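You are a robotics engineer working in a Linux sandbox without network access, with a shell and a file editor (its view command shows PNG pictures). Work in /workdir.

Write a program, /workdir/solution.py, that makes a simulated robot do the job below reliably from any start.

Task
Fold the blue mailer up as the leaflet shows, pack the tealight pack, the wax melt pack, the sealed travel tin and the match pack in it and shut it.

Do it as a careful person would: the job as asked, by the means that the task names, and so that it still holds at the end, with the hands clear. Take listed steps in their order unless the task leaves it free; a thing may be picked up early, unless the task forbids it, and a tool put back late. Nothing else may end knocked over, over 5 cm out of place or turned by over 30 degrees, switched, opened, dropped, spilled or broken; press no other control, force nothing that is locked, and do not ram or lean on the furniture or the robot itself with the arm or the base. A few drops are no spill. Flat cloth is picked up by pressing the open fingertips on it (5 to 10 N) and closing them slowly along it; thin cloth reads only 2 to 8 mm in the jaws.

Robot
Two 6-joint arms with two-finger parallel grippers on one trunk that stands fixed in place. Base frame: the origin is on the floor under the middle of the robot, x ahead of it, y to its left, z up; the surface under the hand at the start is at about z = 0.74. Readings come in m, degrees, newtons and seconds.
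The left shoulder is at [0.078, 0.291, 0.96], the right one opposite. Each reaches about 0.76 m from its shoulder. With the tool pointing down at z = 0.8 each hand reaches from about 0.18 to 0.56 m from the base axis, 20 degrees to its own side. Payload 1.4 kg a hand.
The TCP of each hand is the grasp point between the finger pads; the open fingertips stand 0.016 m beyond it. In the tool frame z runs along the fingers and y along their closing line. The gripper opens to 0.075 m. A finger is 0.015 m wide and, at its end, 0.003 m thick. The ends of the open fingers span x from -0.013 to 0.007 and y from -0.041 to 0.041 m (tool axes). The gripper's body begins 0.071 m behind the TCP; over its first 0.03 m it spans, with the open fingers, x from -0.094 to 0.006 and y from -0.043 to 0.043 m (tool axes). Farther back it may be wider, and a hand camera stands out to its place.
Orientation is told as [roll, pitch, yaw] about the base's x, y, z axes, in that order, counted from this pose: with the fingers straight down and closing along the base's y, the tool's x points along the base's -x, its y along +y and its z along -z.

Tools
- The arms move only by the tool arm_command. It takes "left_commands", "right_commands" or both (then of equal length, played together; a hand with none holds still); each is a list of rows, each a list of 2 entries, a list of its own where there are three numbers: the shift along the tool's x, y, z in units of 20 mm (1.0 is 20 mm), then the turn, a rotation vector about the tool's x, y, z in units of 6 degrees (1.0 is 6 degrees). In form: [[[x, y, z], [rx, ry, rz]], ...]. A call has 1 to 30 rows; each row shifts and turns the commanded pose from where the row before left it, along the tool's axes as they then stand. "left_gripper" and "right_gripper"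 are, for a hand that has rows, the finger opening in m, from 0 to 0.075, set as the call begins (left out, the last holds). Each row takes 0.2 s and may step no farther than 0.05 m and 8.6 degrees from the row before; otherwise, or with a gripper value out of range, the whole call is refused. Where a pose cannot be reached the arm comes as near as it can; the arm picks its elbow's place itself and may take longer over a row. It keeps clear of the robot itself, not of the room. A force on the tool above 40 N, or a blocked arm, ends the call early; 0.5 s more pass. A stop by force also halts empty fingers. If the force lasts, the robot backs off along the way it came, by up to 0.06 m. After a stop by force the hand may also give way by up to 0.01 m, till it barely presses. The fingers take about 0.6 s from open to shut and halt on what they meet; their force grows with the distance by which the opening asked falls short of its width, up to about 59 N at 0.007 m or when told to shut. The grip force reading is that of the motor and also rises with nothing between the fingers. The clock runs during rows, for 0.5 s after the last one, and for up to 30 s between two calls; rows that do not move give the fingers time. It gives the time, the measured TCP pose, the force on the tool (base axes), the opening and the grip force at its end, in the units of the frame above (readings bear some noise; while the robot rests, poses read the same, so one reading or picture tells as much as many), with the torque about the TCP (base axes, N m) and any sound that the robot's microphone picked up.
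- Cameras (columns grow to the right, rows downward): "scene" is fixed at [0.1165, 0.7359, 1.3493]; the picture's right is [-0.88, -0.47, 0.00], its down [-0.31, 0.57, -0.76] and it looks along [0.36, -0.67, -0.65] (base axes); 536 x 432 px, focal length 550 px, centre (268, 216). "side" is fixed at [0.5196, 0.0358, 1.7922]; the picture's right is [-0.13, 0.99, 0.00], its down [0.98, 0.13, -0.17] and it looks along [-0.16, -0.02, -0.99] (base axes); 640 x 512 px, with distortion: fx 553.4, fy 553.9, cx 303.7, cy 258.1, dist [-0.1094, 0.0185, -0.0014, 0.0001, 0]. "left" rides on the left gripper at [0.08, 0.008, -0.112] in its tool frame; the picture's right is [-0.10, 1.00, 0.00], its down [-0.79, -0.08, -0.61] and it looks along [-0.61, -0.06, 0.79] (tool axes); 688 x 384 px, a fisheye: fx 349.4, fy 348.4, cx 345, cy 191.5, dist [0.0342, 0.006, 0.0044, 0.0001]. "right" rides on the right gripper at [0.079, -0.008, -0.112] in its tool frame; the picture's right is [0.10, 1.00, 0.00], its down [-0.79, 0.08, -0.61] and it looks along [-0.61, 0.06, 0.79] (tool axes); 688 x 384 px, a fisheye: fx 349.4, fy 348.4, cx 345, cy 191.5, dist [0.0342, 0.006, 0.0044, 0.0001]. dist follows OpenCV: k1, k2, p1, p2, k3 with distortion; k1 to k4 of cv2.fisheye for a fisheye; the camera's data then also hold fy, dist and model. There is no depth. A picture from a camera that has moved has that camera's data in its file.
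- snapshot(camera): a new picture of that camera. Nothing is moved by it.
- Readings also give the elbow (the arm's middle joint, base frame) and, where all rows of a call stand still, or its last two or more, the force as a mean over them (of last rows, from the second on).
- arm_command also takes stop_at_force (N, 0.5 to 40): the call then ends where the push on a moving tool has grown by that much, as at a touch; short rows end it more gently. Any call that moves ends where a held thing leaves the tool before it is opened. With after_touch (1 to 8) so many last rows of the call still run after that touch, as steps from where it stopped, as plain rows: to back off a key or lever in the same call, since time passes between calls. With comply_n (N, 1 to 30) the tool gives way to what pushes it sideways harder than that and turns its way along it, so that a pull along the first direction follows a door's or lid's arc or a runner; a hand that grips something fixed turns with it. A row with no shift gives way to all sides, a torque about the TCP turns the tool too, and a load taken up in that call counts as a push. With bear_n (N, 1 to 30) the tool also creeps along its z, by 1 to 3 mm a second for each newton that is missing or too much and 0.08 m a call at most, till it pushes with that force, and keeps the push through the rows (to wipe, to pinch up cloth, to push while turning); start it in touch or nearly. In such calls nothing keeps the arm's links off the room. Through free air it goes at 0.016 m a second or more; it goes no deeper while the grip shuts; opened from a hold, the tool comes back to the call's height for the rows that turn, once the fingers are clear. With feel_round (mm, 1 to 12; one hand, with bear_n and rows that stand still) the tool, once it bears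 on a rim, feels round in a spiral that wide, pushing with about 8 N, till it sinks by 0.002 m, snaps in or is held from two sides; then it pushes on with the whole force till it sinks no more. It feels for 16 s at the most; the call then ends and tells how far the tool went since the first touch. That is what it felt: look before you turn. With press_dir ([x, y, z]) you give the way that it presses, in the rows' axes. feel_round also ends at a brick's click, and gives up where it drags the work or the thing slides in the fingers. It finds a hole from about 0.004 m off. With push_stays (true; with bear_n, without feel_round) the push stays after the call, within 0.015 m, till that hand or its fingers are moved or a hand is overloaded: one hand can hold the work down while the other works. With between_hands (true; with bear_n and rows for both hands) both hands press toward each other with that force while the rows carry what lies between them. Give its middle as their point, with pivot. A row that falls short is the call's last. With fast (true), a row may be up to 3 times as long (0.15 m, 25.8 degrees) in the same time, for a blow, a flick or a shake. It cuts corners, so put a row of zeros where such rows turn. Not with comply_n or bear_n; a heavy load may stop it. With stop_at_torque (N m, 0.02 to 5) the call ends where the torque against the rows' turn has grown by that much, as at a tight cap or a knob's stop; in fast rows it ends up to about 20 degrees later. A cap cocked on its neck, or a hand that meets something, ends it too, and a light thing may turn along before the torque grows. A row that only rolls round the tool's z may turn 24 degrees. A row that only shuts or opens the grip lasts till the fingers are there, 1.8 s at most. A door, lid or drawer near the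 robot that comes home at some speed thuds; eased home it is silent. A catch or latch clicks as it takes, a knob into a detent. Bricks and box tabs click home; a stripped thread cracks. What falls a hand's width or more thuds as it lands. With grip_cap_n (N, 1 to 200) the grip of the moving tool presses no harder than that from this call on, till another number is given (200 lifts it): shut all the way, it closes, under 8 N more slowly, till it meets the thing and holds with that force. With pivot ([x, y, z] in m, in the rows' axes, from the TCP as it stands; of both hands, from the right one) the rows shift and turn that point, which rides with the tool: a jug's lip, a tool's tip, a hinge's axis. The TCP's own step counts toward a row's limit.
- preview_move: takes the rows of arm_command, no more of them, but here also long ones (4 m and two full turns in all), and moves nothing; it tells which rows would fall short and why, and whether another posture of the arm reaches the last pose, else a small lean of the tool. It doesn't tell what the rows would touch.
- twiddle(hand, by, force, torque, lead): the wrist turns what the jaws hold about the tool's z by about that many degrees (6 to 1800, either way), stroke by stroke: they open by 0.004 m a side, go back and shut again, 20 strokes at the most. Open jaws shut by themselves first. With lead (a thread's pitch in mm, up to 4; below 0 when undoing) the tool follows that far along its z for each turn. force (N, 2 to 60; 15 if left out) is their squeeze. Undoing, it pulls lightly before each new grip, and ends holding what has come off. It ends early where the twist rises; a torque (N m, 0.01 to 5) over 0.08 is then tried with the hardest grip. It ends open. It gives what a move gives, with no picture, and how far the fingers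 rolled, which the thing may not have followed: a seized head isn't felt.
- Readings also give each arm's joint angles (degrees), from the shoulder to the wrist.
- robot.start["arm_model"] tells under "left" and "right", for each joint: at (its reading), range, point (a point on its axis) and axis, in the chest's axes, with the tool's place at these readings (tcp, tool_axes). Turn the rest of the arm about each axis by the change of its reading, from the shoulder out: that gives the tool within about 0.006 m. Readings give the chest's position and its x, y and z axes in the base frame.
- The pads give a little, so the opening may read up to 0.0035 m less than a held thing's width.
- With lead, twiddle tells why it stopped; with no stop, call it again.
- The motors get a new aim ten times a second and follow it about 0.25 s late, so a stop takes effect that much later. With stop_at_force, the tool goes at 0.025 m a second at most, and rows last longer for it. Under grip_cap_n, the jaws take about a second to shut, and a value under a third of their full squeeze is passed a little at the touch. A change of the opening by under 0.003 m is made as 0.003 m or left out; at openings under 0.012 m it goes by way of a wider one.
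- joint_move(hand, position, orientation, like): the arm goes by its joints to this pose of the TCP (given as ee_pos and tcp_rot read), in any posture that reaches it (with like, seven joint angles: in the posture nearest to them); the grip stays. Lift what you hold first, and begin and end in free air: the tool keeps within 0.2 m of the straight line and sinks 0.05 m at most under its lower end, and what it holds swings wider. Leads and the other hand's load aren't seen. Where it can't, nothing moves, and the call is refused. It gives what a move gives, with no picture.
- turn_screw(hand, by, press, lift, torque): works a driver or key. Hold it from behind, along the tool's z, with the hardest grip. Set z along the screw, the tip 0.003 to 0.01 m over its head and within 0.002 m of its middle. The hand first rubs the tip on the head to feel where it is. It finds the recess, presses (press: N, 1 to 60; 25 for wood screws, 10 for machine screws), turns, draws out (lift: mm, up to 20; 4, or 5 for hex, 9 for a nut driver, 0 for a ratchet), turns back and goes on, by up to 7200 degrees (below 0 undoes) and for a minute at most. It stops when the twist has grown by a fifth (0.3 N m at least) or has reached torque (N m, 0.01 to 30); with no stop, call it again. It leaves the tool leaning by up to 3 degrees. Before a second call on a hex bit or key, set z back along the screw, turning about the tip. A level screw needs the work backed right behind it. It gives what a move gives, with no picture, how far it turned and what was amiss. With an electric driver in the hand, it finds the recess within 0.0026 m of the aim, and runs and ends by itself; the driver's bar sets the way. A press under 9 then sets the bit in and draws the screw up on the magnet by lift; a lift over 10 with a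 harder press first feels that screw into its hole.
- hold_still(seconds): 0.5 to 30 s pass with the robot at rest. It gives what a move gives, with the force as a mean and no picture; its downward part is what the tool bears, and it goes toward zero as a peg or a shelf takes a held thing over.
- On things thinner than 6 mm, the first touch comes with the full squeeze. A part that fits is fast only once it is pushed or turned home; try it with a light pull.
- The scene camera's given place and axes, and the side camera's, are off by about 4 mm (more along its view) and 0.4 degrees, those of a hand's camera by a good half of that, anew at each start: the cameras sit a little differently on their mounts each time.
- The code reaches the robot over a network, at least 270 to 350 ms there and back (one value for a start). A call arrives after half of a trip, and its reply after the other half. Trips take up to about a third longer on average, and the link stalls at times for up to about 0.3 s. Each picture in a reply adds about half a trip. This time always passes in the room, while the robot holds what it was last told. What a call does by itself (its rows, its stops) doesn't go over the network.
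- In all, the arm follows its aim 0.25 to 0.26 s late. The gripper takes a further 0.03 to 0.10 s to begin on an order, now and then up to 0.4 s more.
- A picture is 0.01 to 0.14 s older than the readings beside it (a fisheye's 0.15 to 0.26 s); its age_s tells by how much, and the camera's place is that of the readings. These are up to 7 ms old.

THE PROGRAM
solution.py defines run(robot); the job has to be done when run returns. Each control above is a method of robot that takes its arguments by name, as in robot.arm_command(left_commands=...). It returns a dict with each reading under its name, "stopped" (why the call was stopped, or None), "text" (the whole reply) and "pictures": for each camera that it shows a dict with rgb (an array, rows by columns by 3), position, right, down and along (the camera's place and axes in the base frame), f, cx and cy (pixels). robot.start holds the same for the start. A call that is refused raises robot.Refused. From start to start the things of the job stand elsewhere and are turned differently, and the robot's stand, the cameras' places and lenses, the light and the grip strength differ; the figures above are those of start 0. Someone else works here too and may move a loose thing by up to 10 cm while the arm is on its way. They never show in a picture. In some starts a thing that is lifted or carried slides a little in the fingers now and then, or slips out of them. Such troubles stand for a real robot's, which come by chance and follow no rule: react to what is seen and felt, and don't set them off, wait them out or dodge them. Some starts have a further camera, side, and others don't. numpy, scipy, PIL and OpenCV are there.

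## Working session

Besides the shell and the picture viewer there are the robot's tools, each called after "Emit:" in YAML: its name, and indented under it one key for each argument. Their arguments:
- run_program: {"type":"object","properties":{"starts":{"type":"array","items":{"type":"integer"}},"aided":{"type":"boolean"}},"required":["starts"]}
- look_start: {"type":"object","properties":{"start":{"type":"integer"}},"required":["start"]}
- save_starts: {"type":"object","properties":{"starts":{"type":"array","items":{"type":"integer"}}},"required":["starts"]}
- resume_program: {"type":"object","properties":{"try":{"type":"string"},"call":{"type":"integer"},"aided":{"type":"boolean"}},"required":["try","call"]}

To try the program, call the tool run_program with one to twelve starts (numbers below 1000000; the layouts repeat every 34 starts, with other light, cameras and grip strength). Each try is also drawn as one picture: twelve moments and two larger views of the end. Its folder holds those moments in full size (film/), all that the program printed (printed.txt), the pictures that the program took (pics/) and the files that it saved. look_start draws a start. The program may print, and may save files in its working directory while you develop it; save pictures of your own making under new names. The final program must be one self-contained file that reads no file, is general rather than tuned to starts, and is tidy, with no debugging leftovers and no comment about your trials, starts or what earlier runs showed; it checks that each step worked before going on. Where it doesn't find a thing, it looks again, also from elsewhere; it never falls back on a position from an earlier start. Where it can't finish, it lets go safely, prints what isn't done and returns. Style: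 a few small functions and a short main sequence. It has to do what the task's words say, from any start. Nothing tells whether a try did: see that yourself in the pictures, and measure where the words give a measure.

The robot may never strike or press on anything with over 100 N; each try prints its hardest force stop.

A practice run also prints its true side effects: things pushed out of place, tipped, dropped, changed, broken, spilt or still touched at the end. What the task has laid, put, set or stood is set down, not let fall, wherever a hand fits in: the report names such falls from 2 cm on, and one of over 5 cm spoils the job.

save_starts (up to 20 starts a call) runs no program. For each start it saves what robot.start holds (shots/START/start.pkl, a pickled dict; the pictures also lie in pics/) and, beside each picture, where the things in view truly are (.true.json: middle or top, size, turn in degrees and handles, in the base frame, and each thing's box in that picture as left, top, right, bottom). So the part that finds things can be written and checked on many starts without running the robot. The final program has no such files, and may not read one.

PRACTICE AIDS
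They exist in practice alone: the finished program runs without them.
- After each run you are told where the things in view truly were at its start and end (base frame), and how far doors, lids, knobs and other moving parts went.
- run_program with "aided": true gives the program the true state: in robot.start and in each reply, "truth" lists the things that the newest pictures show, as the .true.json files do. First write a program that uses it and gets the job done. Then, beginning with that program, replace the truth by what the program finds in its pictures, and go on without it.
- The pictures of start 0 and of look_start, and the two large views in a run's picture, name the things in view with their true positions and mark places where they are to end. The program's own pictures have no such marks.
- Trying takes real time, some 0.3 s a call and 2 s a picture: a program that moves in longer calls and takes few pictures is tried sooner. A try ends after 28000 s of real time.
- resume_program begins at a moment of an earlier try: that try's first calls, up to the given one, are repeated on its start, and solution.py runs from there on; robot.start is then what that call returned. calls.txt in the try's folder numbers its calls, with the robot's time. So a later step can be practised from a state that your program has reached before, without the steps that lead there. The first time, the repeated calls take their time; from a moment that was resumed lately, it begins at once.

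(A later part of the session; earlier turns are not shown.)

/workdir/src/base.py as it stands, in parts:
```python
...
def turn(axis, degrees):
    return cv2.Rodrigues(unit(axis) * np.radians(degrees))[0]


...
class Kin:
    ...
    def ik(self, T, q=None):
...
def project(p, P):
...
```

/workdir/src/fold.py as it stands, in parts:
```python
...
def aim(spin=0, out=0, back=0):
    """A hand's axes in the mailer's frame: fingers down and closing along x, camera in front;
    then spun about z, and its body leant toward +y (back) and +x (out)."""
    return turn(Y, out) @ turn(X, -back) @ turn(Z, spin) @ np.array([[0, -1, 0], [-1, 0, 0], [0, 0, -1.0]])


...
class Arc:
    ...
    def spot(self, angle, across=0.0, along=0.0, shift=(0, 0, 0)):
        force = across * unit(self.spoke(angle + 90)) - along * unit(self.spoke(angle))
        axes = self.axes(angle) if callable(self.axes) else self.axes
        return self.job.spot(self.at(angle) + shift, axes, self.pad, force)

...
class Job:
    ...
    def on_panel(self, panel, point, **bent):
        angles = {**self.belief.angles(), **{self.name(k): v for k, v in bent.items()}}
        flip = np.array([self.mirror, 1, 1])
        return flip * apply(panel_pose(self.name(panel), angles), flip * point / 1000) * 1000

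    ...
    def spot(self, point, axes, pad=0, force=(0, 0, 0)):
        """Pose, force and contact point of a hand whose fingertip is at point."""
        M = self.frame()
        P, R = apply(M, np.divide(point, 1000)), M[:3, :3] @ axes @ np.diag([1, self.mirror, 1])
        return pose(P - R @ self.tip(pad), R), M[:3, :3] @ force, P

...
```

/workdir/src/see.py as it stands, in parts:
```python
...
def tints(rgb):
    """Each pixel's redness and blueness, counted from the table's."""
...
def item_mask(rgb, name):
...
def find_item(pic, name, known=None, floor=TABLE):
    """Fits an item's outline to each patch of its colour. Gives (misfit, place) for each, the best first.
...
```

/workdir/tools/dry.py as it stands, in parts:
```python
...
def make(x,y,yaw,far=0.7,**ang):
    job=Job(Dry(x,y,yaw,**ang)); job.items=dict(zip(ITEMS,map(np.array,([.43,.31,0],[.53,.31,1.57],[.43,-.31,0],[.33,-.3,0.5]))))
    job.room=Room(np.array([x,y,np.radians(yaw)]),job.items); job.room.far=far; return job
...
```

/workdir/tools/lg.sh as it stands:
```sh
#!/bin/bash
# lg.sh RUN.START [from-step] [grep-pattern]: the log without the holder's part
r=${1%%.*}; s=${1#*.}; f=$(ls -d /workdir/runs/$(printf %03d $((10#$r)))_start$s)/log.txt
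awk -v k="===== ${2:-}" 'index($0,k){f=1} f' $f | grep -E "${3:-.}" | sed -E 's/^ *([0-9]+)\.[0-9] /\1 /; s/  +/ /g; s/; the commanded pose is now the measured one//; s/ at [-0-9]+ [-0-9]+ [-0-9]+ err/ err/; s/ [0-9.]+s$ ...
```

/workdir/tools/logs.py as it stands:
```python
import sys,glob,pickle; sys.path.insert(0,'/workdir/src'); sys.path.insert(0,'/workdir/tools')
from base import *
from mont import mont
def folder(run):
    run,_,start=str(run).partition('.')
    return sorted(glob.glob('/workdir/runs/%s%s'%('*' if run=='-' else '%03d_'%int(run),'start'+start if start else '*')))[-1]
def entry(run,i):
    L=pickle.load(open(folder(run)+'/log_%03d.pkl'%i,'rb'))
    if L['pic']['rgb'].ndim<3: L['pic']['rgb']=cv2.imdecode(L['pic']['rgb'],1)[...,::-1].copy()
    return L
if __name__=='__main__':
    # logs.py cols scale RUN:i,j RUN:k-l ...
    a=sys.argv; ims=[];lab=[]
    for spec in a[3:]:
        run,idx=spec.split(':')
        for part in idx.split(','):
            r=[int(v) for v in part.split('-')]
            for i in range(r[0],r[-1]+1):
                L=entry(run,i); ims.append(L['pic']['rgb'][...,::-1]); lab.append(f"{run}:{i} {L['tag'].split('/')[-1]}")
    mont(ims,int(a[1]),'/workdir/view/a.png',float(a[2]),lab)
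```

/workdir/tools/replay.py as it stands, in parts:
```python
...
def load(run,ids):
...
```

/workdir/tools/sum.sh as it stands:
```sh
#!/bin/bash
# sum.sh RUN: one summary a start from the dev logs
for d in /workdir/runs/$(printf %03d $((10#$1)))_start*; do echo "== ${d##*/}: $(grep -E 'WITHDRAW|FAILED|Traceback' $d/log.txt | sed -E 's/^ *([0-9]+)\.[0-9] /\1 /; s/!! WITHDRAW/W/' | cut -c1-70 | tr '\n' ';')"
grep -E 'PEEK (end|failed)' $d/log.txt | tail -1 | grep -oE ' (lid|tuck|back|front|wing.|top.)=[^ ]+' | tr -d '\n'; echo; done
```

```bash
cd /workdir; tools/sum.sh 68; echo; W=150 tools/lg.sh 68.15 pack_items 'ITEM|!!|FAILED' | head -40; echo; W=150 tools/lg.sh 68.19 survey 'ITEM|!!|FAILED|=====' | head -70
```

```text
== 068_start1: 848 c488 W the mailer does not look as it should;899 c518 W a hand could not get to its place;965 c559 W the mailer does not look as it should;1049 c614 W the mailer does not look as it should;1074 c625 FAILED the mailer does not look as it should;
 front=91(?) back=88(?) tuck=52(?) topL=81(81) topR=79(81) wingR=94(15)
== 068_start11: 282 c161 W a hand could not get to its place;
 front=92(?) back=90(?) lid=87(?) tuck=82(-26) topL=80(95) wingL=90(-12) topR=80(81) wingR=90(90)
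== 068_start15: 656 c355 W a hand could not get to its place;680 c371 W a hand could not get to its place;703 c387 W a hand could not get to its place;728 c403 W a hand could not get to its place;742 c411 FAILED a hand could not get to its place;
 front=88(?) back=89(?) topL=80(80) topR=80(80)
== 068_start17: 76 c48 W a hand could not get to its place;558 c302 W a side flap does not roll over;614 c334 W a side flap does not roll over;671 c366 W a side flap does not roll over;729 c398 W a side flap does not roll over;752 c409 FAILED a side flap does not roll over;
 front=90(?) back=88(?) lid=11(10) topL=30(?) topR=78(81)
== 068_start19: 724 c400 W the match pack does not come into view under the hand;877 c493 W the match pack does not come into view under the hand;924 c527 W the match pack does not come into view under the hand;972 c561 W the match pack does not come into view under the hand;977 c566 FAILED the match pack does not come into view under the hand;
 front=94(?) back=88(?) lid=2(?) topL=80(80) topR=80(80)
== 068_start2: 813 c449 W stopped in row 9 (right hand): the arm was blocked; the com;
 front=93(89) back=90(91) lid=105(91) tuck=80(89) topL=80(80) wingL=90(?) topR=79(82) wingR=90(?)
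== 068_start26: 
 front=92(89) back=88(91) lid=94(91) tuck=81(?) topL=80(80) wingL=90(?) topR=80(81) wingR=90(92)
== 068_start3: 804 c454 W the tuck does not fold;
 front=93(89) back=89(91) lid=95(91) tuck=81(89) topL=81(80) wingL=90(?) topR=78(82) wingR=90(92)
== 068_start6: 850 c460 W the tuck does not fold;1040 c576 W the lid does not stay shut;
 front=94(89) back=89(91) lid=92(91) tuck=83(89) topL=78(80) wingL=90(92) topR=80(82) wingR=90(92)
== 068_start7: 911 c523 W the lid does not stay shut;955 c548 W the left hand cannot reach that far;994 c572 W the left hand cannot reach that far;1031 c596 W the left hand cannot reach that far;1055 c607 FAILED the left hand cannot reach that far;
 front=94(?) back=90(?) lid=-5(?) tuck=-23(?) topL=77(94) wingL=92(-12) topR=77(82) wingR=93(92)
== 068_start8: 
 front=92(?) back=89(?) lid=88(?) tuck=83(-15) topL=80(95) wingL=90(-11) topR=80(81) wingR=90(90)
== 068_start9: 788 c443 W the tuck does not fold;
 front=89(89) back=89(91) lid=91(91) tuck=80(88) topL=80(81) wingL=90(91) topR=78(81) wingR=90(91)

558 c304 #99 ITEM come_over | tealig 259 362 140 err -1 0 -0
576 c313 #100 ITEM put_aside | tealig 431 325 179 err 1 1 -1 | wax me unseen (in view at [0.499, 0.404, 0.749])
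579 c316 #101 ITEM come_over | tealig 432 325 180 err 2 1 -0
615 c335 #105 ITEM come_over | wax me 501 405 -24 err 2 1 -0
654 c354 #109 ITEM come_over | sealed 224 -195 7 err 1 -1 10
654 c355 !! pick right hand out of reach, approached as far as the arm can: row 2 (row 2: the arm would meet the robot's body; short by 0.005 m and 0.
656 c355 !! WITHDRAW a hand could not get to its place
678 c370 #115 ITEM come_over | sealed 225 -195 13 err 2 -1 16
678 c371 !! pick right hand out of reach, approached as far as the arm can: row 2 (row 2: the arm would meet the robot's body; short by 0.003 m and 0.
680 c371 !! WITHDRAW a hand could not get to its place
702 c386 #121 ITEM come_over | sealed 224 -195 13 err 1 -1 16
702 c387 !! pick right hand out of reach, approached as far as the arm can: row 2 (row 2: the arm would meet the robot's body; short by 0.008 m and 0.
703 c387 !! WITHDRAW a hand could not get to its place
726 c402 #127 ITEM come_over | sealed 224 -194 13 err 1 -0 16
726 c403 !! pick right hand out of reach, approached as far as the arm can: row 2 (row 2: the arm would meet the robot's body; short by 0.008 m and 0.
728 c403 !! WITHDRAW a hand could not get to its place
742 c411 FAILED a hand could not get to its place

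0 c0 ===== survey
45 c31 #16 ITEM seek_items | tealig 338 456 29 err -6 1 0 | wax me unseen (in view at [0.518, 0.357, 0.749])
45 c32 #17 ITEM seek_items | sealed 397 -274 -4 err -7 -2 42 | match unseen (in view at [0.581, -0.243, 0.748])
48 c34 #18 ITEM seek_items | wax me 515 357 -30 err -3 0 1
48 c35 #19 ITEM seek_items | match 574 -247 96 err -7 -4 -1
48 c35 ===== lay_out
51 c37 #20 ITEM come_over | sealed 395 -274 13 err -9 -2 59
68 c46 #21 ITEM put_aside | sealed 437 -307 -36 err -8 -3 24 | match unseen (in view at [0.581, -0.243, 0.748])
107 c70 ===== raise_back
192 c113 ===== raise_front
241 c139 ===== fold_ears
398 c221 ===== fold_sides
462 c258 !! latch_side heard: click, click
530 c295 !! latch_side heard: click, click
549 c308 ===== pack_items
558 c311 #103 ITEM come_over | tealig 338 459 29 err -6 4 -0
594 c330 #107 ITEM come_over | wax me 509 361 -31 err -9 4 0
630 c349 #111 ITEM come_over | sealed 439 -305 58 err -6 -1 -62
665 c368 #115 ITEM come_over | match unseen (in view at [0.581, -0.243, 0.748])
669 c370 #116 ITEM seek_items | match unseen (in view at [0.581, -0.243, 0.748])
671 c372 #117 ITEM seek_items | match 574 -244 96 err -7 -1 -1
676 c374 #118 ITEM come_over | match unseen (in view at [0.581, -0.243, 0.748])
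680 c376 #119 ITEM seek_items | match unseen (in view at [0.581, -0.243, 0.748])
682 c378 #120 ITEM seek_items | match 576 -244 96 err -5 -1 -1
687 c380 #121 ITEM come_over | match unseen (in view at [0.581, -0.243, 0.748])
691 c382 #122 ITEM seek_items | match unseen (in view at [0.581, -0.243, 0.748])
694 c384 #123 ITEM seek_items | match 575 -243 96 err -6 -0 -1
698 c386 #124 ITEM come_over | match unseen (in view at [0.581, -0.243, 0.748])
702 c388 #125 ITEM seek_items | match unseen (in view at [0.581, -0.243, 0.748])
704 c390 #126 ITEM seek_items | match 575 -244 96 err -6 -1 -1
709 c392 #127 ITEM come_over | match unseen (in view at [0.581, -0.243, 0.748])
713 c394 #128 ITEM seek_items | match unseen (in view at [0.581, -0.243, 0.748])
715 c396 #129 ITEM seek_items | match 575 -244 96 err -6 -1 -1
720 c398 #130 ITEM come_over | match unseen (in view at [0.581, -0.243, 0.748])
724 c400 #131 ITEM seek_items | match 574 -245 96 err -7 -2 -1
724 c400 !! WITHDRAW the match pack does not come into view under the hand
758 c426 #143 ITEM come_over | match unseen (in view at [0.581, -0.243, 0.748])
763 c428 #144 ITEM seek_items | match 571 -241 96 err -10 2 -1
767 c430 #145 ITEM come_over | match unseen (in view at [0.581, -0.243, 0.748])
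772 c432 #146 ITEM seek_items | match unseen (in view at [0.581, -0.243, 0.748])
775 c434 #147 ITEM seek_items | match unseen (in view at [0.581, -0.243, 0.748])
777 c436 #148 ITEM seek_items | match unseen (in view at [0.581, -0.243, 0.748])
780 c438 #149 ITEM seek_items | match unseen (in view at [0.581, -0.243, 0.748])
784 c440 #150 ITEM seek_items | match 576 -245 98 err -5 -2 1
788 c442 #151 ITEM come_over | match unseen (in view at [0.581, -0.243, 0.748])
793 c444 #152 ITEM seek_items | match unseen (in view at [0.581, -0.243, 0.748])
795 c446 #153 ITEM seek_items | match 574 -242 96 err -7 1 -1
800 c448 #154 ITEM come_over | match unseen (in view at [0.581, -0.243, 0.748])
804 c450 #155 ITEM seek_items | match unseen (in view at [0.581, -0.243, 0.748])
807 c452 #156 ITEM seek_items | match unseen (in view at [0.581, -0.243, 0.748])
809 c454 #157 ITEM seek_items | match unseen (in view at [0.581, -0.243, 0.748])
812 c456 #158 ITEM seek_items | match unseen (in view at [0.581, -0.243, 0.748])
816 c458 #159 ITEM seek_items | match 576 -243 99 err -5 -0 2
820 c460 #160 ITEM come_over | match 575 -242 98 err -6 1 1
829 c464 !! fly stopped in row 10 (right hand): the held thing left the tool
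838 c468 #161 ITEM put_aside | match 500 -272 65 err -9 1 -3
842 c471 #162 ITEM come_over | match unseen (in view at [0.509, -0.273, 0.748])
845 c473 #163 ITEM seek_items | match 500 -271 63 err -9 2 -5
848 c475 #164 ITEM come_over | match unseen (in view at [0.509, -0.273, 0.748])
851 c477 #165 ITEM seek_items | match 500 -271 62 err -9 2 -6
855 c479 #166 ITEM come_over | match unseen (in view at [0.509, -0.273, 0.748])
858 c481 #167 ITEM seek_items | match 500 -271 63 err -9 2 -5
861 c483 #168 ITEM come_over | match unseen (in view at [0.509, -0.273, 0.748])
864 c485 #169 ITEM seek_items | match 500 -270 63 err -9 3 -5
867 c487 #170 ITEM come_over | match unseen (in view at [0.509, -0.273, 0.748])
870 c489 #171 ITEM seek_items | match 499 -271 63 err -10 2 -5
874 c491 #172 ITEM come_over | match unseen (in view at [0.509, -0.273, 0.748])
877 c493 #173 ITEM seek_items | match 500 -271 62 err -9 2 -6
877 c493 !! WITHDRAW the match pack does not come into view under the hand
889 c505 #179 ITEM come_over | match unseen (in view at [0.509, -0.273, 0.748])
```

```bash
cd /workdir; python3 tools/logs.py 2 0.9 68.19:115-117 68.19:162-162; W=260 tools/lg.sh 68.15 pack_items '!!' | head -3; W=260 tools/lg.sh 68.17 survey '!!' | head -5;  W=260 tools/lg.sh 68.11 survey '!!' | head -2; W=260 tools/lg.sh 68.1 fold_flaps '!!' | head -5
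```

```text
654 c355 !! pick right hand out of reach, approached as far as the arm can: row 2 (row 2: the arm would meet the robot's body; short by 0.005 m and 0.0 degrees)
656 c355 !! WITHDRAW a hand could not get to its place
678 c371 !! pick right hand out of reach, approached as far as the arm can: row 2 (row 2: the arm would meet the robot's body; short by 0.003 m and 0.0 degrees)
73 c48 !! pick right hand out of reach, approached as far as the arm can: row 6 (row 6: joint 4 at its end (1 is at the shoulder); short by 0.002 m and 5.0 degrees)
76 c48 !! WITHDRAW a hand could not get to its place
76 c50 !! withdraw right hand out of reach, approached as far as the arm can: row 15 (row 15: joint 6 at its end (1 is at the shoulder); short by 0.003 m and 6.0 degrees)
82 c52 !! withdraw right hand out of reach, approached as far as the arm can: row 8 (row 8: joint 4, 6 at its end (1 is at the shoulder); short by 0.013 m and 0.0 degrees)
87 c55 !! withdraw left hand out of reach, approached as far as the arm can: row 8 (row 8: joint 4 at its end (1 is at the shoulder); short by 0.011 m and 0.0 degrees)
280 c161 !! sweep right hand out of reach, approached as far as the arm can: row 4 (row 4: the arm would meet the other arm; short by 0.005 m and 1.0 degrees)
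282 c161 !! WITHDRAW a hand could not get to its place
848 c488 !! WITHDRAW the mailer does not look as it should
854 c492 !! withdraw right hand out of reach, approached as far as the arm can: row 11 (row 11: joint 4, 6 at its end (1 is at the shoulder); short by 0.014 m and 0.0 degrees)
892 c518 !! take_tuck right hand out of reach, approached as far as the arm can: row 18 (row 18: the arm would meet the other arm; short by 0.031 m and 0.0 degrees)
899 c518 !! WITHDRAW a hand could not get to its place
965 c559 !! WITHDRAW the mailer does not look as it should
```

View /workdir/view/a.png

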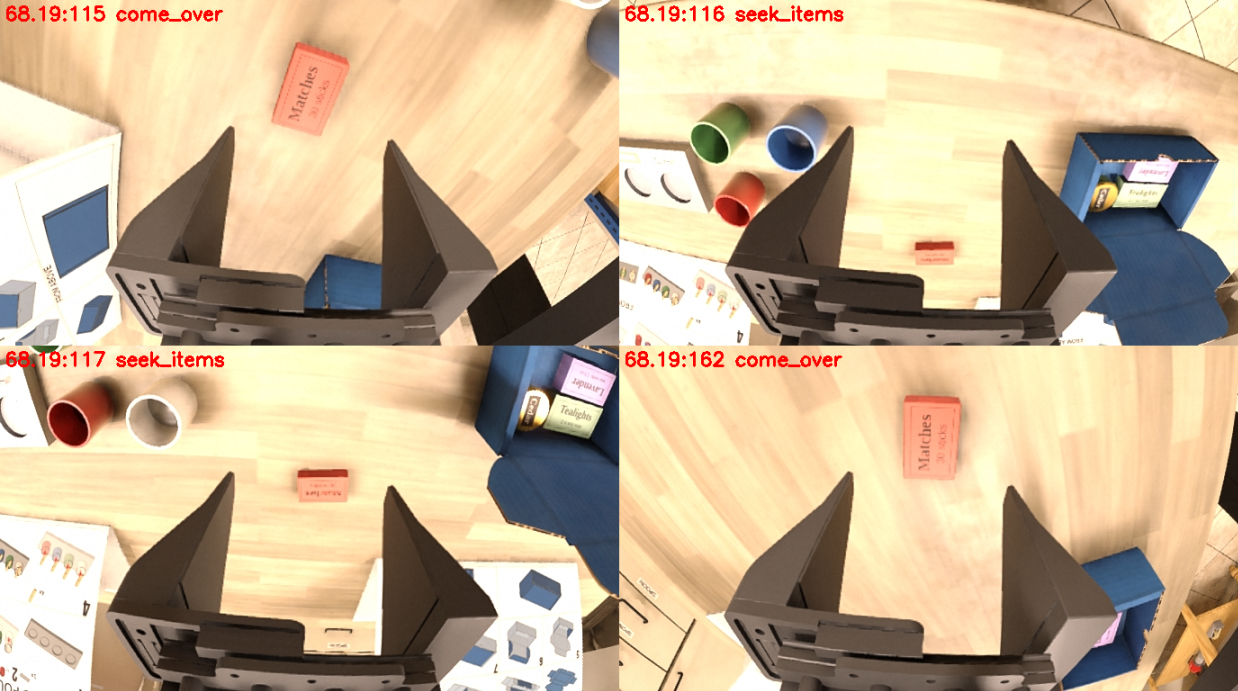

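```bash
cd /workdir; cat tools/logs.py | head -40; cat > /tmp/m1.py <<'E'
import sys; sys.path.insert(0,'/workdir/tools'); sys.path.insert(0,'/workdir/src')
from logs import *
from see import *
for n in (115,162,117):
    d=pickle.load(open('/workdir/runs/068_start19/log_%03d.pkl'%n,'rb'))
    pic=dict(d['pic'],rgb=cv2.imdecode(d['pic']['rgb'],1)[...,::-1].copy())
    T=[t for t in d['truth'] if t['name']=='match pack'][0]
    uv=project(pic,np.array(T['centre'])+[0,0,0.008]).astype(int)
    red,blue=tints(pic['rgb']); s=np.s_[uv[1]-12:uv[1]+12,uv[0]-10:uv[0]+10]
    print(n,np.median(pic['rgb'][s],(0,1)),np.percentile(red[s],(10,50,90)),np.percentile(blue[s],(10,50,90)),item_mask(pic['rgb'],'match pack').sum(),find_item(pic,'match pack',np.array([*T['centre'][:2],0])), np.median(pic['rgb'],(0,1)))
E
python3 /tmp/m1.py
```

```text
import sys,glob,pickle; sys.path.insert(0,'/workdir/src'); sys.path.insert(0,'/workdir/tools')
from base import *
from mont import mont
def folder(run):
    run,_,start=str(run).partition('.')
    return sorted(glob.glob('/workdir/runs/%s%s'%('*' if run=='-' else '%03d_'%int(run),'start'+start if start else '*')))[-1]
def entry(run,i):
    L=pickle.load(open(folder(run)+'/log_%03d.pkl'%i,'rb'))
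    if L['pic']['rgb'].ndim<3: L['pic']['rgb']=cv2.imdecode(L['pic']['rgb'],1)[...,::-1].copy()
    return L
if __name__=='__main__':
    # logs.py cols scale RUN:i,j RUN:k-l ...
    a=sys.argv; ims=[];lab=[]
    for spec in a[3:]:
        run,idx=spec.split(':')
        for part in idx.split(','):
            r=[int(v) for v in part.split('-')]
            for i in range(r[0],r[-1]+1):
                L=entry(run,i); ims.append(L['pic']['rgb'][...,::-1]); lab.append(f"{run}:{i} {L['tag'].split('/')[-1]}")
    mont(ims,int(a[1]),'/workdir/view/a.png',float(a[2]),lab)
115 [255. 163. 130.] [0.24686003 0.27838707 0.33126006] [0.00049291 0.01756144 0.03703685] 4538 [(np.float64(0.05833272793059376), array([ 0.57621003, -0.24532805,  1.71246944]))] [252. 207. 162.]
162 [254. 170. 136.] [0.21104908 0.25375748 0.32258377] [0.01329994 0.02942038 0.04319191] 4155 [(np.float64(0.07952181610206785), array([ 0.50122692, -0.2720721 ,  1.2343662 ]))] [254. 214. 167.]
117 [255. 179. 141.] [0.04388032 0.24770403 0.36928711] [-0.01724195 -0.00012064  0.01227608] 5220 [(np.float64(0.03693833937797527), array([ 0.57395547, -0.2436996 ,  1.67845132]))] [253. 218. 173.]
```

```bash
cd /workdir; W=170 tools/lg.sh 68.17 lay_out | head -22; W=190 tools/lg.sh 68.17 fold_sides | sed -n '28,56p'; grep -n "rail" tools/model.py | head
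```

```text
47 c33 ===== lay_out
50 c34 fly | R -238 256 75 e -4 3 2 F 0.2 -0.3 -0.7 w75.0
50 c35 #19 ITEM come_over | match 506 -230 -20 err -4 -2 0
53 c36 pick | R -237 255 8 e -2 2 4 F 0.4 -0.2 -1.1 w61.9
57 c37 pick | R -236 254 5 e -1 2 2 F 0.2 0.2 -0.3 w35.3
58 c38 put_aside | R -237 256 39 e -0 2 -6 F -0.0 0.4 2.1 w35.3
60 c39 fly | R -210 360 43 e 3 -2 -3 F -0.5 0.0 0.9 w35.3
62 c40 set_down | R -213 362 5 e 1 -1 -0 F 0.1 0.0 -2.3 w35.3
64 c41 ease_grip | R -213 362 5 e 1 0 0 F 0.1 -0.0 0.1 w44.3
66 c42 put_aside | R -211 363 71 e 2 0 -5 F 0.0 0.1 2.2 w44.3
67 c44 #20 ITEM put_aside | sealed 523 -133 41 err -6 -6 -77 | match 423 -304 -1 err -3 -3 0
70 c45 fly | R -114 468 175 e -1 -0 1 F 0.1 0.1 -0.6 w75.0
73 c46 fly | R -196 162 75 e -4 -3 1 F 0.3 0.5 -0.1 w75.0
73 c47 #21 ITEM come_over | sealed 526 -129 13 err -3 -2 75
73 c48 !! pick right hand out of reach, approached as far as the arm can: row 6 (row 6: joint 4 at its end (1 is at the shoulder); short by 0.002 m and 5.0 degrees)
76 c48 !! WITHDRAW a hand could not get to its place
76 c49 #22 PEEK failed err -0 0 0
76 c50 !! withdraw right hand out of reach, approached as far as the arm can: row 15 (row 15: joint 6 at its end (1 is at the shoulder); short by 0.003 m and 6.0 degrees)
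82 c52 !! withdraw right hand out of reach, approached as far as the arm can: row 8 (row 8: joint 4, 6 at its end (1 is at the shoulder); short by 0.013 m and 0.0 degrees
87 c55 !! withdraw left hand out of reach, approached as far as the arm can: row 8 (row 8: joint 4 at its end (1 is at the shoulder); short by 0.011 m and 0.0 degrees)
90 c55 joint_move
94 c57 fly | L 279 -60 126 e -1 2 -49 F 0.6 0.3 41.6 w75.0
516 c277 latch_side | L -51 -60 28 e -3 -0 3 F 1.1 0.3 -18.2 w2.1 | R 88 -15 14 e -2 0 2 F 0.3 0.3 -1.0 w9.2
518 c278 latch_side | L -51 -60 28 e -3 -0 3 F 1.1 0.3 -18.2 w2.1 | R 88 -15 14 e -2 0 2 F 0.3 0.2 -0.8 w35.3
520 c279 latch_side | L -51 -60 28 e -3 -0 3 F 1.1 0.3 -18.2 w2.1 | R 120 -15 110 e 0 0 0 F -0.6 -0.1 -0.1 w35.3
520 c282 #94 LOOK fold_sides n377 ag0.99 err -6 -4 -0 fearL=71(96) outerR=90(90) topR=80(80) innerR=99(99) fearR=90(90) bearR=90(90)
524 c283 let_go | L -47 -60 28 e -1 -1 3 F 0.6 0.2 -1.9 w2.1
526 c284 let_go | L -47 -60 28 e -0 -1 3 F 0.5 0.2 -1.7 w40.1
528 c285 let_go | L -48 -61 92 e -2 -2 -3 F -0.8 -0.3 1.5 w40.1
530 c286 stand_by | L 172 -39 109 e 2 1 -1 F 0.3 -0.4 0.7 w40.1
533 c287 hover | R -52 -56 87 e -2 2 2 F 0.6 -0.1 -1.1 w40.1
533 c290 #97 LOOK hover n352 ag0.98 err -6 -0 -0 lid=8(8)
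537 c291 pinch | R -51 -57 29 e -1 1 4 F 1.3 0.2 -2.4 w40.1
539 c292 pinch | R -50 -57 29 e -0 1 4 F 0.9 0.1 -1.9 w2.1
541 c293 bear | R -52 -55 28 e -2 3 3 F 1.2 0.1 -12.0 w2.1
543 c294 roll_side | L 267 -15 52 e 2 -0 2 F -1.2 0.6 -1.2 w0.0 | R -51 -56 29 e -1 2 4 F 1.2 0.1 -11.9 w2.1
546 c295 heel | R -62 -61 52 e -4 -3 -3 F 0.9 0.3 0.4 w2.1
548 c296 roll_side | L 187 -16 9 e 2 -1 -1 F -0.5 0.5 -0.2 w0.0
550 c297 bear | R -52 -59 29 e -2 -1 4 F 1.2 0.4 -18.5 w2.1
552 c298 roll_side | L 162 -16 72 e -3 -1 2 F -1.4 0.5 0.5 w0.0 | R -52 -59 29 e -2 -1 4 F 2.4 0.5 -21.0 w2.1
552 c301 #100 LOOK roll_side n287 ag0.99 err -7 -1 1 outerL=41(40) topL=8(8) innerL=8(7) fearL=70(96)
558 c302 roll_side | L 144 15 71 e 64 30 5 F -14.9 4.6 -15.2 w44.7 | R -67 -55 28 e -21 6 3 F 4.8 0.4 -21.9 w2.3
558 c302 !! WITHDRAW a side flap does not roll over
558 c303 #101 PEEK failed err -16 22 6 front=90(90) back=89(?) lid=8(?) outerL=85(48) topL=30(31) innerL=30(13) fearL=70(96) bearL=100(?) outerR=90(90) topR=80(81) innerR=99(99) fearR=90(90)
575 c310 fly | L 332 -135 176 e 0 2 1 F 0.1 -0.2 -0.8 w62.6
575 c310 joint_move
580 c312 fly | R -328 -146 177 e -0 -1 2 F -0.0 0.0 -1.4 w20.2
580 c312 joint_move
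581 c317 #105 LOOK regain n781 ag0.96 err -6 -1 0 topL=5(13) innerL=8(2)
586 c318 stand_by | L 174 -40 109 e 4 -0 -1 F 0.1 -0.3 0.3 w62.6
590 c319 hover | R -52 -59 86 e -2 -1 1 F 0.6 0.0 -0.9 w40.1
15:    P.append(('rail',boxv((-94,7),(-45,45),(-100,-71))))
```

```bash
cd /workdir; W=190 tools/lg.sh 68.17 fold_sides 'roll_side|PEEK|right_back|LOOK' | sed -n '1,16p;22,40p'; python3 tools/logs.py 3 0.75 68.17:98-101 68.17:112-113
```

```text
458 c250 #85 LOOK fold_sides n466 ag0.99 err -6 -1 -0 fearL=71(96) fearR=75(96)
463 c251 right_back | L -49 -58 28 e -0 -3 3 F 0.5 0.3 -11.4 w2.1 | R 101 78 82 e 2 -1 -3 F -0.3 0.5 0.2 w74.8
466 c252 right_back | L -49 -58 28 e -0 -3 3 F 0.6 1.2 -13.0 w2.1 | R 100 18 83 e 2 2 -2 F 0.2 -1.8 0.4 w75.0
469 c253 right_back | L -49 -58 28 e 0 -3 3 F 0.5 0.4 -11.5 w2.1 | R 159 48 88 e -1 -0 3 F -0.4 -0.1 -0.2 w74.8
469 c256 #88 LOOK right_back n376 ag0.98 err -6 -2 -0 fearL=71(96)
474 c257 roll_side | L -50 -58 28 e -0 -2 3 F 0.7 0.5 -11.9 w2.1 | R 266 -13 54 e 1 2 4 F -0.9 -0.3 -1.2 w0.0
476 c258 heel | L -61 -58 53 e -3 -3 -3 F 0.4 0.0 0.5 w2.1
479 c259 roll_side | R 188 -14 8 e 3 1 -2 F -0.7 0.3 -0.2 w0.0
481 c260 bear | L -53 -56 28 e -4 -0 3 F 1.2 0.5 -18.5 w2.1
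483 c261 roll_side | L -53 -56 28 e -4 -1 3 F 2.2 0.4 -20.9 w2.1 | R 160 -15 71 e -5 0 2 F -0.4 -0.2 1.5 w0.0
483 c264 #91 LOOK roll_side n258 ag0.98 err -5 -5 -0 fearL=71(96) outerR=42(42) topR=9(8) innerR=8(7) fearR=75(96)
489 c265 roll_side | L -51 -60 28 e -3 -1 3 F 1.6 0.4 -18.2 w2.1 | R 80 -16 71 e 1 -1 5 F -3.1 1.7 -5.7 w45.8
520 c282 #94 LOOK fold_sides n377 ag0.99 err -6 -4 -0 fearL=71(96) outerR=90(90) topR=80(80) innerR=99(99) fearR=90(90) bearR=90(90)
533 c290 #97 LOOK hover n352 ag0.98 err -6 -0 -0 lid=8(8)
543 c294 roll_side | L 267 -15 52 e 2 -0 2 F -1.2 0.6 -1.2 w0.0 | R -51 -56 29 e -1 2 4 F 1.2 0.1 -11.9 w2.1
546 c295 heel | R -62 -61 52 e -4 -3 -3 F 0.9 0.3 0.4 w2.1
558 c303 #101 PEEK failed err -16 22 6 front=90(90) back=89(?) lid=8(?) outerL=85(48) topL=30(31) innerL=30(13) fearL=70(96) bearL=100(?) outerR=90(90) topR=80(81) innerR=99(99) fearR=90(90)
581 c317 #105 LOOK regain n781 ag0.96 err -6 -1 0 topL=5(13) innerL=8(2)
590 c322 #108 LOOK hover n373 ag0.97 err -6 -1 0
600 c326 roll_side | L 266 -14 51 e 1 1 1 F -0.6 0.1 -0.4 w0.0 | R -51 -56 27 e -1 2 2 F 0.7 0.2 -11.0 w2.1
602 c327 heel | R -60 -62 51 e -2 -4 -4 F -0.2 0.2 1.4 w2.1
604 c328 roll_side | L 189 -16 6 e 4 -1 -4 F -0.3 0.2 0.5 w0.0
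607 c329 bear | R -53 -61 26 e -3 -3 1 F 1.1 0.5 -17.8 w2.1
609 c330 roll_side | L 156 -15 73 e -9 0 4 F 0.7 -0.6 1.3 w0.0 | R -53 -60 27 e -3 -2 2 F 2.0 0.5 -20.3 w2.1
609 c333 #111 LOOK roll_side n347 ag0.98 err -8 -2 -0 outerL=46(44) topL=9(13) innerL=7(2) fearL=70(96)
614 c334 roll_side | L 147 14 72 e 68 29 6 F -14.7 3.9 -13.0 w44.5 | R -66 -52 26 e -19 5 1 F 4.2 0.3 -20.8 w2.3
614 c335 #112 PEEK failed err -15 19 6 front=90(90) back=88(?) lid=10(?) outerL=85(47) topL=30(36) innerL=30(10) fearL=70(96) bearL=100(?) outerR=91(90) topR=79(81) innerR=99(99) fearR=90(?)
637 c349 #116 LOOK regain n783 ag0.95 err -5 -2 0 topL=10(16) innerL=9(2)
647 c354 #119 LOOK hover n393 ag0.94 err -6 -2 0 topL=11(16) innerL=6(2)
657 c358 roll_side | L 268 -16 51 e 3 -1 1 F -0.8 -0.2 -0.2 w0.0 | R -48 -57 27 e 2 1 2 F 0.4 -0.0 -10.5 w2.1
659 c359 heel | R -62 -61 51 e -3 -3 -4 F -0.3 0.0 1.5 w2.1
661 c360 roll_side | L 188 -18 8 e 3 -3 -2 F -0.4 0.4 0.2 w0.0
664 c361 bear | R -52 -58 27 e -2 0 2 F 0.7 0.3 -17.4 w2.1
666 c362 roll_side | L 156 -16 73 e -9 -1 4 F 0.1 0.1 1.1 w0.0 | R -51 -59 27 e -1 -1 2 F 1.8 0.4 -19.9 w2.1
666 c365 #122 LOOK roll_side n349 ag0.98 err -7 -3 -0 outerL=42(43) topL=12(16) innerL=11(2) fearL=69(96)
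```

View /workdir/view/a.png

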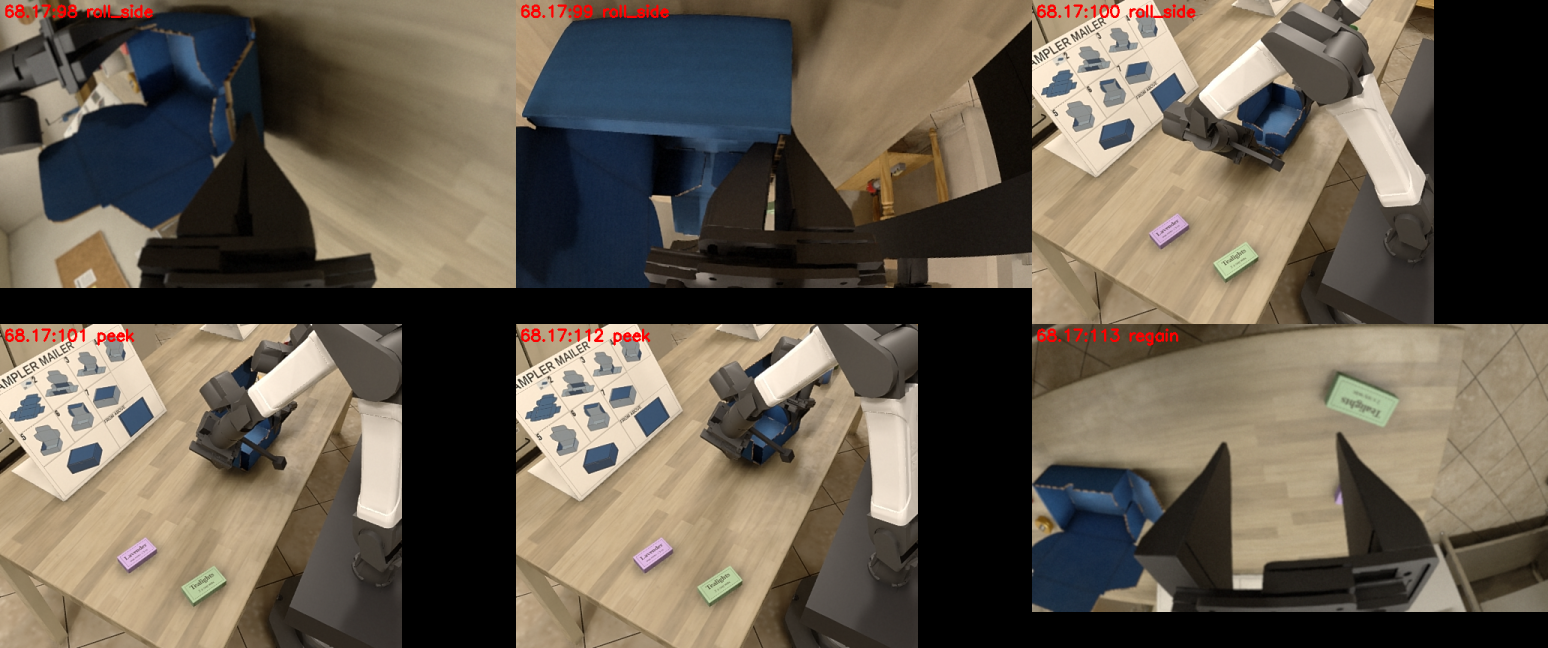

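```bash
cd /workdir; W=175 tools/lg.sh 68.1 fold_flaps | head -62
```

```text
756 c420 ===== fold_flaps
761 c421 clamp_lid | L -147 59 123 e -1 -1 2 F -0.2 -1.2 -0.2 w49.9
761 c424 #123 LOOK clamp_lid n386 ag0.90 err 2 2 1
765 c425 clamp_lid | L -68 59 96 e -1 -1 4 F 0.4 -0.2 -1.4 w49.9
767 c426 clamp_lid | L -68 59 95 e -1 -2 3 F 0.0 -0.5 -1.4 w2.3
769 c427 bear | L -67 59 96 e -0 -2 3 F 0.4 0.0 -8.4 w2.3
773 c428 get_behind | L -68 59 95 e -1 -2 3 F 0.5 0.1 -8.5 w2.3 | R 96 106 214 e 4 -1 3 F -0.9 -0.3 -0.8 w62.1
773 c431 #126 LOOK get_behind n255 ag0.95 err 1 1 0
776 c432 get_behind | L -68 60 95 e -1 -1 2 F 0.4 0.2 -8.2 w2.3 | R 35 110 209 e 3 -1 -3 F 0.3 0.0 -0.0 w62.1
778 c433 sweep | L -68 60 94 e -1 -1 2 F -3.6 2.0 -7.1 w2.3 | R 36 88 209 e 4 -10 -6 F -0.5 -3.9 -0.5 w61.8
778 c433 felt tuck 1>18.8 T4.0
780 c434 sweep | L -69 61 94 e -1 -0 2 F -2.4 1.1 -5.4 w2.3 | R 36 87 210 e 4 -2 -5 F -0.6 -3.1 -1.8 w61.8
780 c434 felt tuck 16>20.8 T3.4
781 c435 sweep | L -69 61 94 e -2 -1 2 F -1.3 0.4 -4.6 w2.3 | R 36 84 212 e 4 4 -0 F -0.4 -3.0 -2.8 w61.8
781 c435 felt tuck 31>24.6 T3.8
782 c436 sweep | L -69 60 94 e -1 -1 2 F -1.7 -0.2 -3.1 w2.3 | R 36 79 211 e 4 6 4 F -0.9 -3.2 -4.6 w61.8
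782 c436 felt tuck 45>33.3 T5.0
784 c437 sweep | L -69 60 94 e -2 -1 2 F -1.8 -0.5 -1.2 w2.3 | R 36 77 210 e 5 9 6 F -0.9 -3.8 -6.3 w61.5
784 c437 felt tuck 53>36.5 T6.5
785 c438 sweep | L -69 61 95 e -1 -1 2 F -3.0 -1.0 1.4 w2.3 | R 37 74 206 e 5 7 4 F -1.2 -4.2 -8.0 w61.5
785 c438 felt tuck 57>44.3 T8.3
786 c439 sweep | L -69 60 94 e -2 -1 2 F -2.6 -1.4 3.6 w2.3 | R 40 49 182 e 8 -15 -16 F -0.3 -2.2 -6.7 w62.1
786 c439 felt tuck 64>89.3 T7.0
787 c440 sweep | L -68 57 95 e -0 -4 3 F -0.4 -1.8 0.9 w2.3 | R 47 46 154 e 15 -14 -35 F -0.3 0.1 -0.8 w62.1
787 c440 felt tuck 79>119.9 T0.7
789 c441 sweep | L -67 56 95 e 0 -5 2 F 1.0 -1.1 -6.0 w2.3 | R 40 62 171 e 8 3 -9 F -0.8 0.5 -0.3 w62.1
789 c441 felt tuck 94>109.2 T0.5
791 c442 sweep | L -68 56 94 e -0 -5 2 F 1.2 -0.5 -8.3 w2.3 | R 37 64 173 e 6 4 3 F -1.8 0.8 -0.9 w62.1
791 c442 felt tuck 109>107.9 T1.1
792 c443 sweep | L -68 56 95 e -0 -5 2 F 1.2 -0.9 -7.6 w2.3 | R 37 66 173 e 5 6 3 F -1.2 0.7 -1.4 w62.1
792 c443 felt tuck 110>109.0 T1.5
793 c444 release | L -67 56 94 e 0 -6 2 F 0.0 0.3 -8.6 w2.3 | R 35 58 173 e 3 -1 -3 F 0.3 -0.6 0.4 w62.1
796 c445 release | L -67 56 94 e 0 -6 2 F 0.1 0.4 -8.5 w2.3 | R 92 68 236 e 1 -2 -6 F 1.1 -0.8 1.4 w62.1
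796 c448 #129 LOOK release n308 ag0.96 err 1 2 -0 tuck=36(32)
798 c449 get_behind | L -68 61 95 e -0 -5 2 F 0.6 0.6 -8.5 w2.3 | R 93 87 222 e 1 -3 2 F -0.6 -0.0 -0.5 w62.1
798 c452 #132 LOOK get_behind n302 ag0.97 err 2 2 -0
802 c453 get_behind | L -68 61 94 e -1 -5 2 F 0.7 0.5 -8.6 w2.3 | R 34 88 213 e 2 -1 -2 F 0.5 -0.1 0.1 w62.1
804 c454 sweep | L -70 64 94 e -2 -2 2 F -1.6 1.2 -3.8 w2.3 | R 35 57 195 e 3 -20 -15 F -0.0 -1.2 -1.7 w61.8
804 c454 felt tuck 36>68.6 T2.1
806 c455 sweep | L -68 63 95 e -1 -3 3 F 0.3 -0.2 -5.3 w2.3 | R 33 66 198 e 2 -4 -6 F 0.4 -0.5 -1.3 w61.8
806 c455 felt tuck 51>61.8 T1.3
807 c456 sweep | L -68 63 95 e -1 -3 2 F 1.1 -0.3 -6.0 w2.3 | R 34 68 198 e 2 5 1 F 0.1 -0.3 -1.9 w62.1
807 c456 felt tuck 66>61.6 T1.7
809 c457 sweep | L -68 63 95 e -1 -3 3 F 1.0 -1.0 -5.6 w2.3 | R 34 66 193 e 2 6 5 F -0.4 -0.0 -3.1 w62.1
809 c457 felt tuck 81>70.6 T2.8
810 c458 sweep | L -69 63 95 e -1 -3 3 F 1.1 -1.5 -4.0 w2.3 | R 35 67 189 e 3 9 7 F -1.4 0.4 -4.6 w62.1
810 c458 felt tuck 91>77.5 T4.3
811 c459 sweep | L -68 63 95 e -1 -3 3 F 1.0 -2.8 -1.8 w2.3 | R 35 71 185 e 3 13 7 F -0.9 0.2 -5.8 w61.8
811 c459 felt tuck 97>85.6 T5.7
812 c460 sweep | L -69 63 95 e -1 -3 3 F 1.1 -4.4 -0.2 w2.3 | R 36 78 184 e 4 18 11 F -1.4 1.2 -7.6 w61.8
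812 c460 felt tuck 106>88.8 T7.4
813 c461 sweep | L -69 63 95 e -1 -3 2 F 1.3 -5.7 2.4 w2.3 | R 37 89 185 e 5 29 15 F -0.9 1.0 -9.5 w61.8
813 c461 felt tuck 109>71.6 T8.3
815 c462 sweep | L -58 42 105 e 10 -24 12 F -2.7 -2.4 6.3 w2.3 | R 59 81 150 e 27 23 -32 F -0.8 -2.6 -6.8 w61.5
815 c462 felt tuck 92>161.8 T0.4
818 c463 sweep | L -56 39 105 e 11 -27 13 F -0.5 0.6 -6.1 w2.3 | R 52 77 155 e 20 18 -16 F -1.3 -0.8 -0.8 w61.8
818 c463 felt tuck 107>149.9 T-0.2
820 c464 sweep | L -61 39 95 e 6 -27 3 F 0.2 2.7 -10.4 w2.3 | R 38 72 173 e 6 12 3 F -0.3 -1.0 0.1 w61.8
820 c464 felt tuck 110>113.9 T-0.4
821 c465 release | L -61 39 96 e 6 -27 4 F -0.5 3.3 -9.9 w2.3 | R 38 72 174 e 6 13 -2 F 1.3 -3.1 0.9 w61.8
823 c466 release | L -61 40 96 e 6 -26 4 F -0.6 3.3 -9.8 w2.3 | R 92 67 239 e 1 -2 -3 F 0.4 -0.8 0.8 w62.1
823 c469 #135 LOOK release n186 ag0.90 err 2 3 -0 lid=-1(-4) tuck=50(44)
```

```bash
cd /workdir; cat > /tmp/t1.py <<'E'
import sys; sys.path.insert(0,'/workdir/tools')
from dry import *
def room(h,T): return KIN[h].ik(T)[1]
places=[(0.392+dx,dy,-90+da) for dx,dy,da in ((0,0,0),(.012,.012,-3),(-.012,.012,-3),(.012,-.012,3),(-.012,-.012,3),(-.012,.012,3))]
jobs=[make(*p,back=90,front=90,outerL=90,outerR=90) for p in places]
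for out in (0,20,40,50,60,70,80,90,100):
    o='out %3d:'%out
    for lid,th in ((0,0),(0,40),(-25,85),(-25,95),(-30,100),(-30,105),(-36,110)):
        m=[room('R',j.spot(j.on_panel('tuck',(45,258,1.25),lid=lid,tuck=th),turn(X,lid+th)@aim(90,out,0))[0]) for j in jobs]
        o+=' (%d,%d) %3.0f/%3.0f'%(lid,th,m[0],min(m))
    print(o)
for out in (50,60,70,80):
    o='L out %3d:'%out
    for lid in (0,-20,-25,-30,-36):
        m=[room('L',j.spot(j.on_panel('lid',(-67,150,1),lid=lid),turn(X,lid)@aim(-90,-out,0))[0]) for j in jobs]
        o+=' (%d) %3.0f/%3.0f'%(lid,m[0],min(m))
    print(o)
print(np.degrees(KIN['R'].lo),np.degrees(KIN['R'].hi))
E
python3 /tmp/t1.py
```

```text
out   0: (0,0) -99/-99 (0,40)  56/ 52 (-25,85)  47/ 43 (-25,95)  41/ 36 (-30,100)  42/ 37 (-30,105)  40/ 34 (-36,110)  41/ 36
out  20: (0,0)  13/  9 (0,40)  59/ 55 (-25,85)  46/ 42 (-25,95)  39/ 35 (-30,100)  40/ 36 (-30,105)  29/ 26 (-36,110)  30/ 27
out  40: (0,0)  33/ 26 (0,40)  47/ 45 (-25,85)  37/ 35 (-25,95)  30/ 28 (-30,100)  29/ 28 (-30,105)  19/ 18 (-36,110)  21/ 19
out  50: (0,0)  42/ 34 (0,40)  43/ 40 (-25,85)  36/ 33 (-25,95)  26/ 24 (-30,100)  26/ 23 (-30,105)  16/ 14 (-36,110)  18/ 16
out  60: (0,0)  32/ 30 (0,40)  41/ 37 (-25,85)  37/ 33 (-25,95)  23/ 20 (-30,100)  23/ 20 (-30,105)  15/ 12 (-36,110)  17/ 13
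out  70: (0,0)  22/ 20 (0,40)  32/ 27 (-25,85)  34/ 28 (-25,95)  21/ 17 (-30,100)  21/ 17 (-30,105)  15/ 10 (-36,110)  16/ 12
out  80: (0,0)  14/ 10 (0,40)  20/ 15 (-25,85)  21/ 15 (-25,95)  18/ 13 (-30,100)  19/ 14 (-30,105)  14/  9 (-36,110)  15/ 10
out  90: (0,0)   9/  4 (0,40)  10/  5 (-25,85)   9/  4 (-25,95)   9/  4 (-30,100)   9/  4 (-30,105)   9/  4 (-36,110)   9/  4
out 100: (0,0) -34/-99 (0,40) -99/-99 (-25,85) -99/-99 (-25,95) -99/-99 (-30,100) -99/-99 (-30,105) -99/-99 (-36,110) -99/-99
L out  50: (0)  41/ 40 (-20)  27/ 15 (-25)  18/  2 (-30)   6/-99 (-36) -99/-99
L out  60: (0)  31/ 29 (-20)  26/ 23 (-25)  25/ 13 (-30)  19/ -0 (-36)   6/-99
L out  70: (0)  21/ 19 (-20)  17/ 17 (-25)  16/ 16 (-30)  15/ 12 (-36)  14/ -2
L out  80: (0)  11/  9 (-20)   9/  7 (-25)   8/  7 (-30)   7/  7 (-36)   6/  6
[-148.  -88.    2.  -88.    2. -118.] [173. 118. 175.  88. 178. 118.]
```

```bash
cd /workdir; cat > /tmp/t2.py <<'E'
import sys; sys.path.insert(0,'/workdir/tools')
from dry import *
def room(h,T): return KIN[h].ik(T)[1]
places=[(0.392+dx,dy,-90+da) for dx,dy,da in ((0,0,0),(.012,.012,-3),(-.012,.012,-3),(.012,-.012,3),(-.012,-.012,3),(-.012,.012,3))]
F=dict(back=90,front=90,outerL=90,outerR=90,topL=80,topR=80,innerL=99,innerR=99,fearL=90,fearR=90,bearL=90,bearR=90)
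jobs=[make(*p,**F) for p in places]
for out in (10,20,25,30,35,40):
    o='out %3d:'%out
    for lid,th in ((0,0),(10,0),(0,90),(0,100),(-10,100),(-10,105),(-15,105),(-20,105),(-20,110)):
        m=[room('R',j.spot(j.on_panel('tuck',(40,255,1.25),lid=lid,tuck=th),turn(X,lid+th)@aim(90,out,0))[0]) for j in jobs]
        o+=' (%d,%d) %3.0f/%3.0f'%(lid,th,m[0],min(m))
    print(o)
E
python3 /tmp/t2.py
```

```text
out  10: (0,0)   0/-99 (10,0)  24/ 22 (0,90)  -2/ -6 (0,100) -25/-29 (-10,100)  -0/ -4 (-10,105) -12/-16 (-15,105)   0/ -4 (-20,105)  13/  9 (-20,110)   1/ -3
out  20: (0,0)  14/  9 (10,0)  34/ 32 (0,90)  -7/-11 (0,100) -28/-32 (-10,100)  -5/ -9 (-10,105) -16/-20 (-15,105)  -4/ -8 (-20,105)   7/  4 (-20,110)  -4/ -7
out  25: (0,0)  19/ 14 (10,0)  38/ 36 (0,90)  -9/-13 (0,100) -29/-33 (-10,100)  -7/-11 (-10,105) -17/-21 (-15,105)  -6/-10 (-20,105)   5/  1 (-20,110)  -6/ -9
out  30: (0,0)  24/ 19 (10,0)  43/ 39 (0,90) -11/-15 (0,100) -30/-34 (-10,100)  -9/-13 (-10,105) -18/-22 (-15,105)  -8/-12 (-20,105)   3/ -0 (-20,110)  -7/-11
out  35: (0,0)  29/ 23 (10,0)  47/ 43 (0,90) -13/-17 (0,100) -31/-35 (-10,100) -10/-14 (-10,105) -19/-23 (-15,105)  -9/-13 (-20,105)   1/ -2 (-20,110)  -9/-12
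out  40: (0,0)  34/ 27 (10,0)  51/ 47 (0,90) -14/-18 (0,100) -31/-35 (-10,100) -11/-15 (-10,105) -20/-24 (-15,105) -10/-13 (-20,105)  -0/ -3 (-20,110)  -9/-12
```

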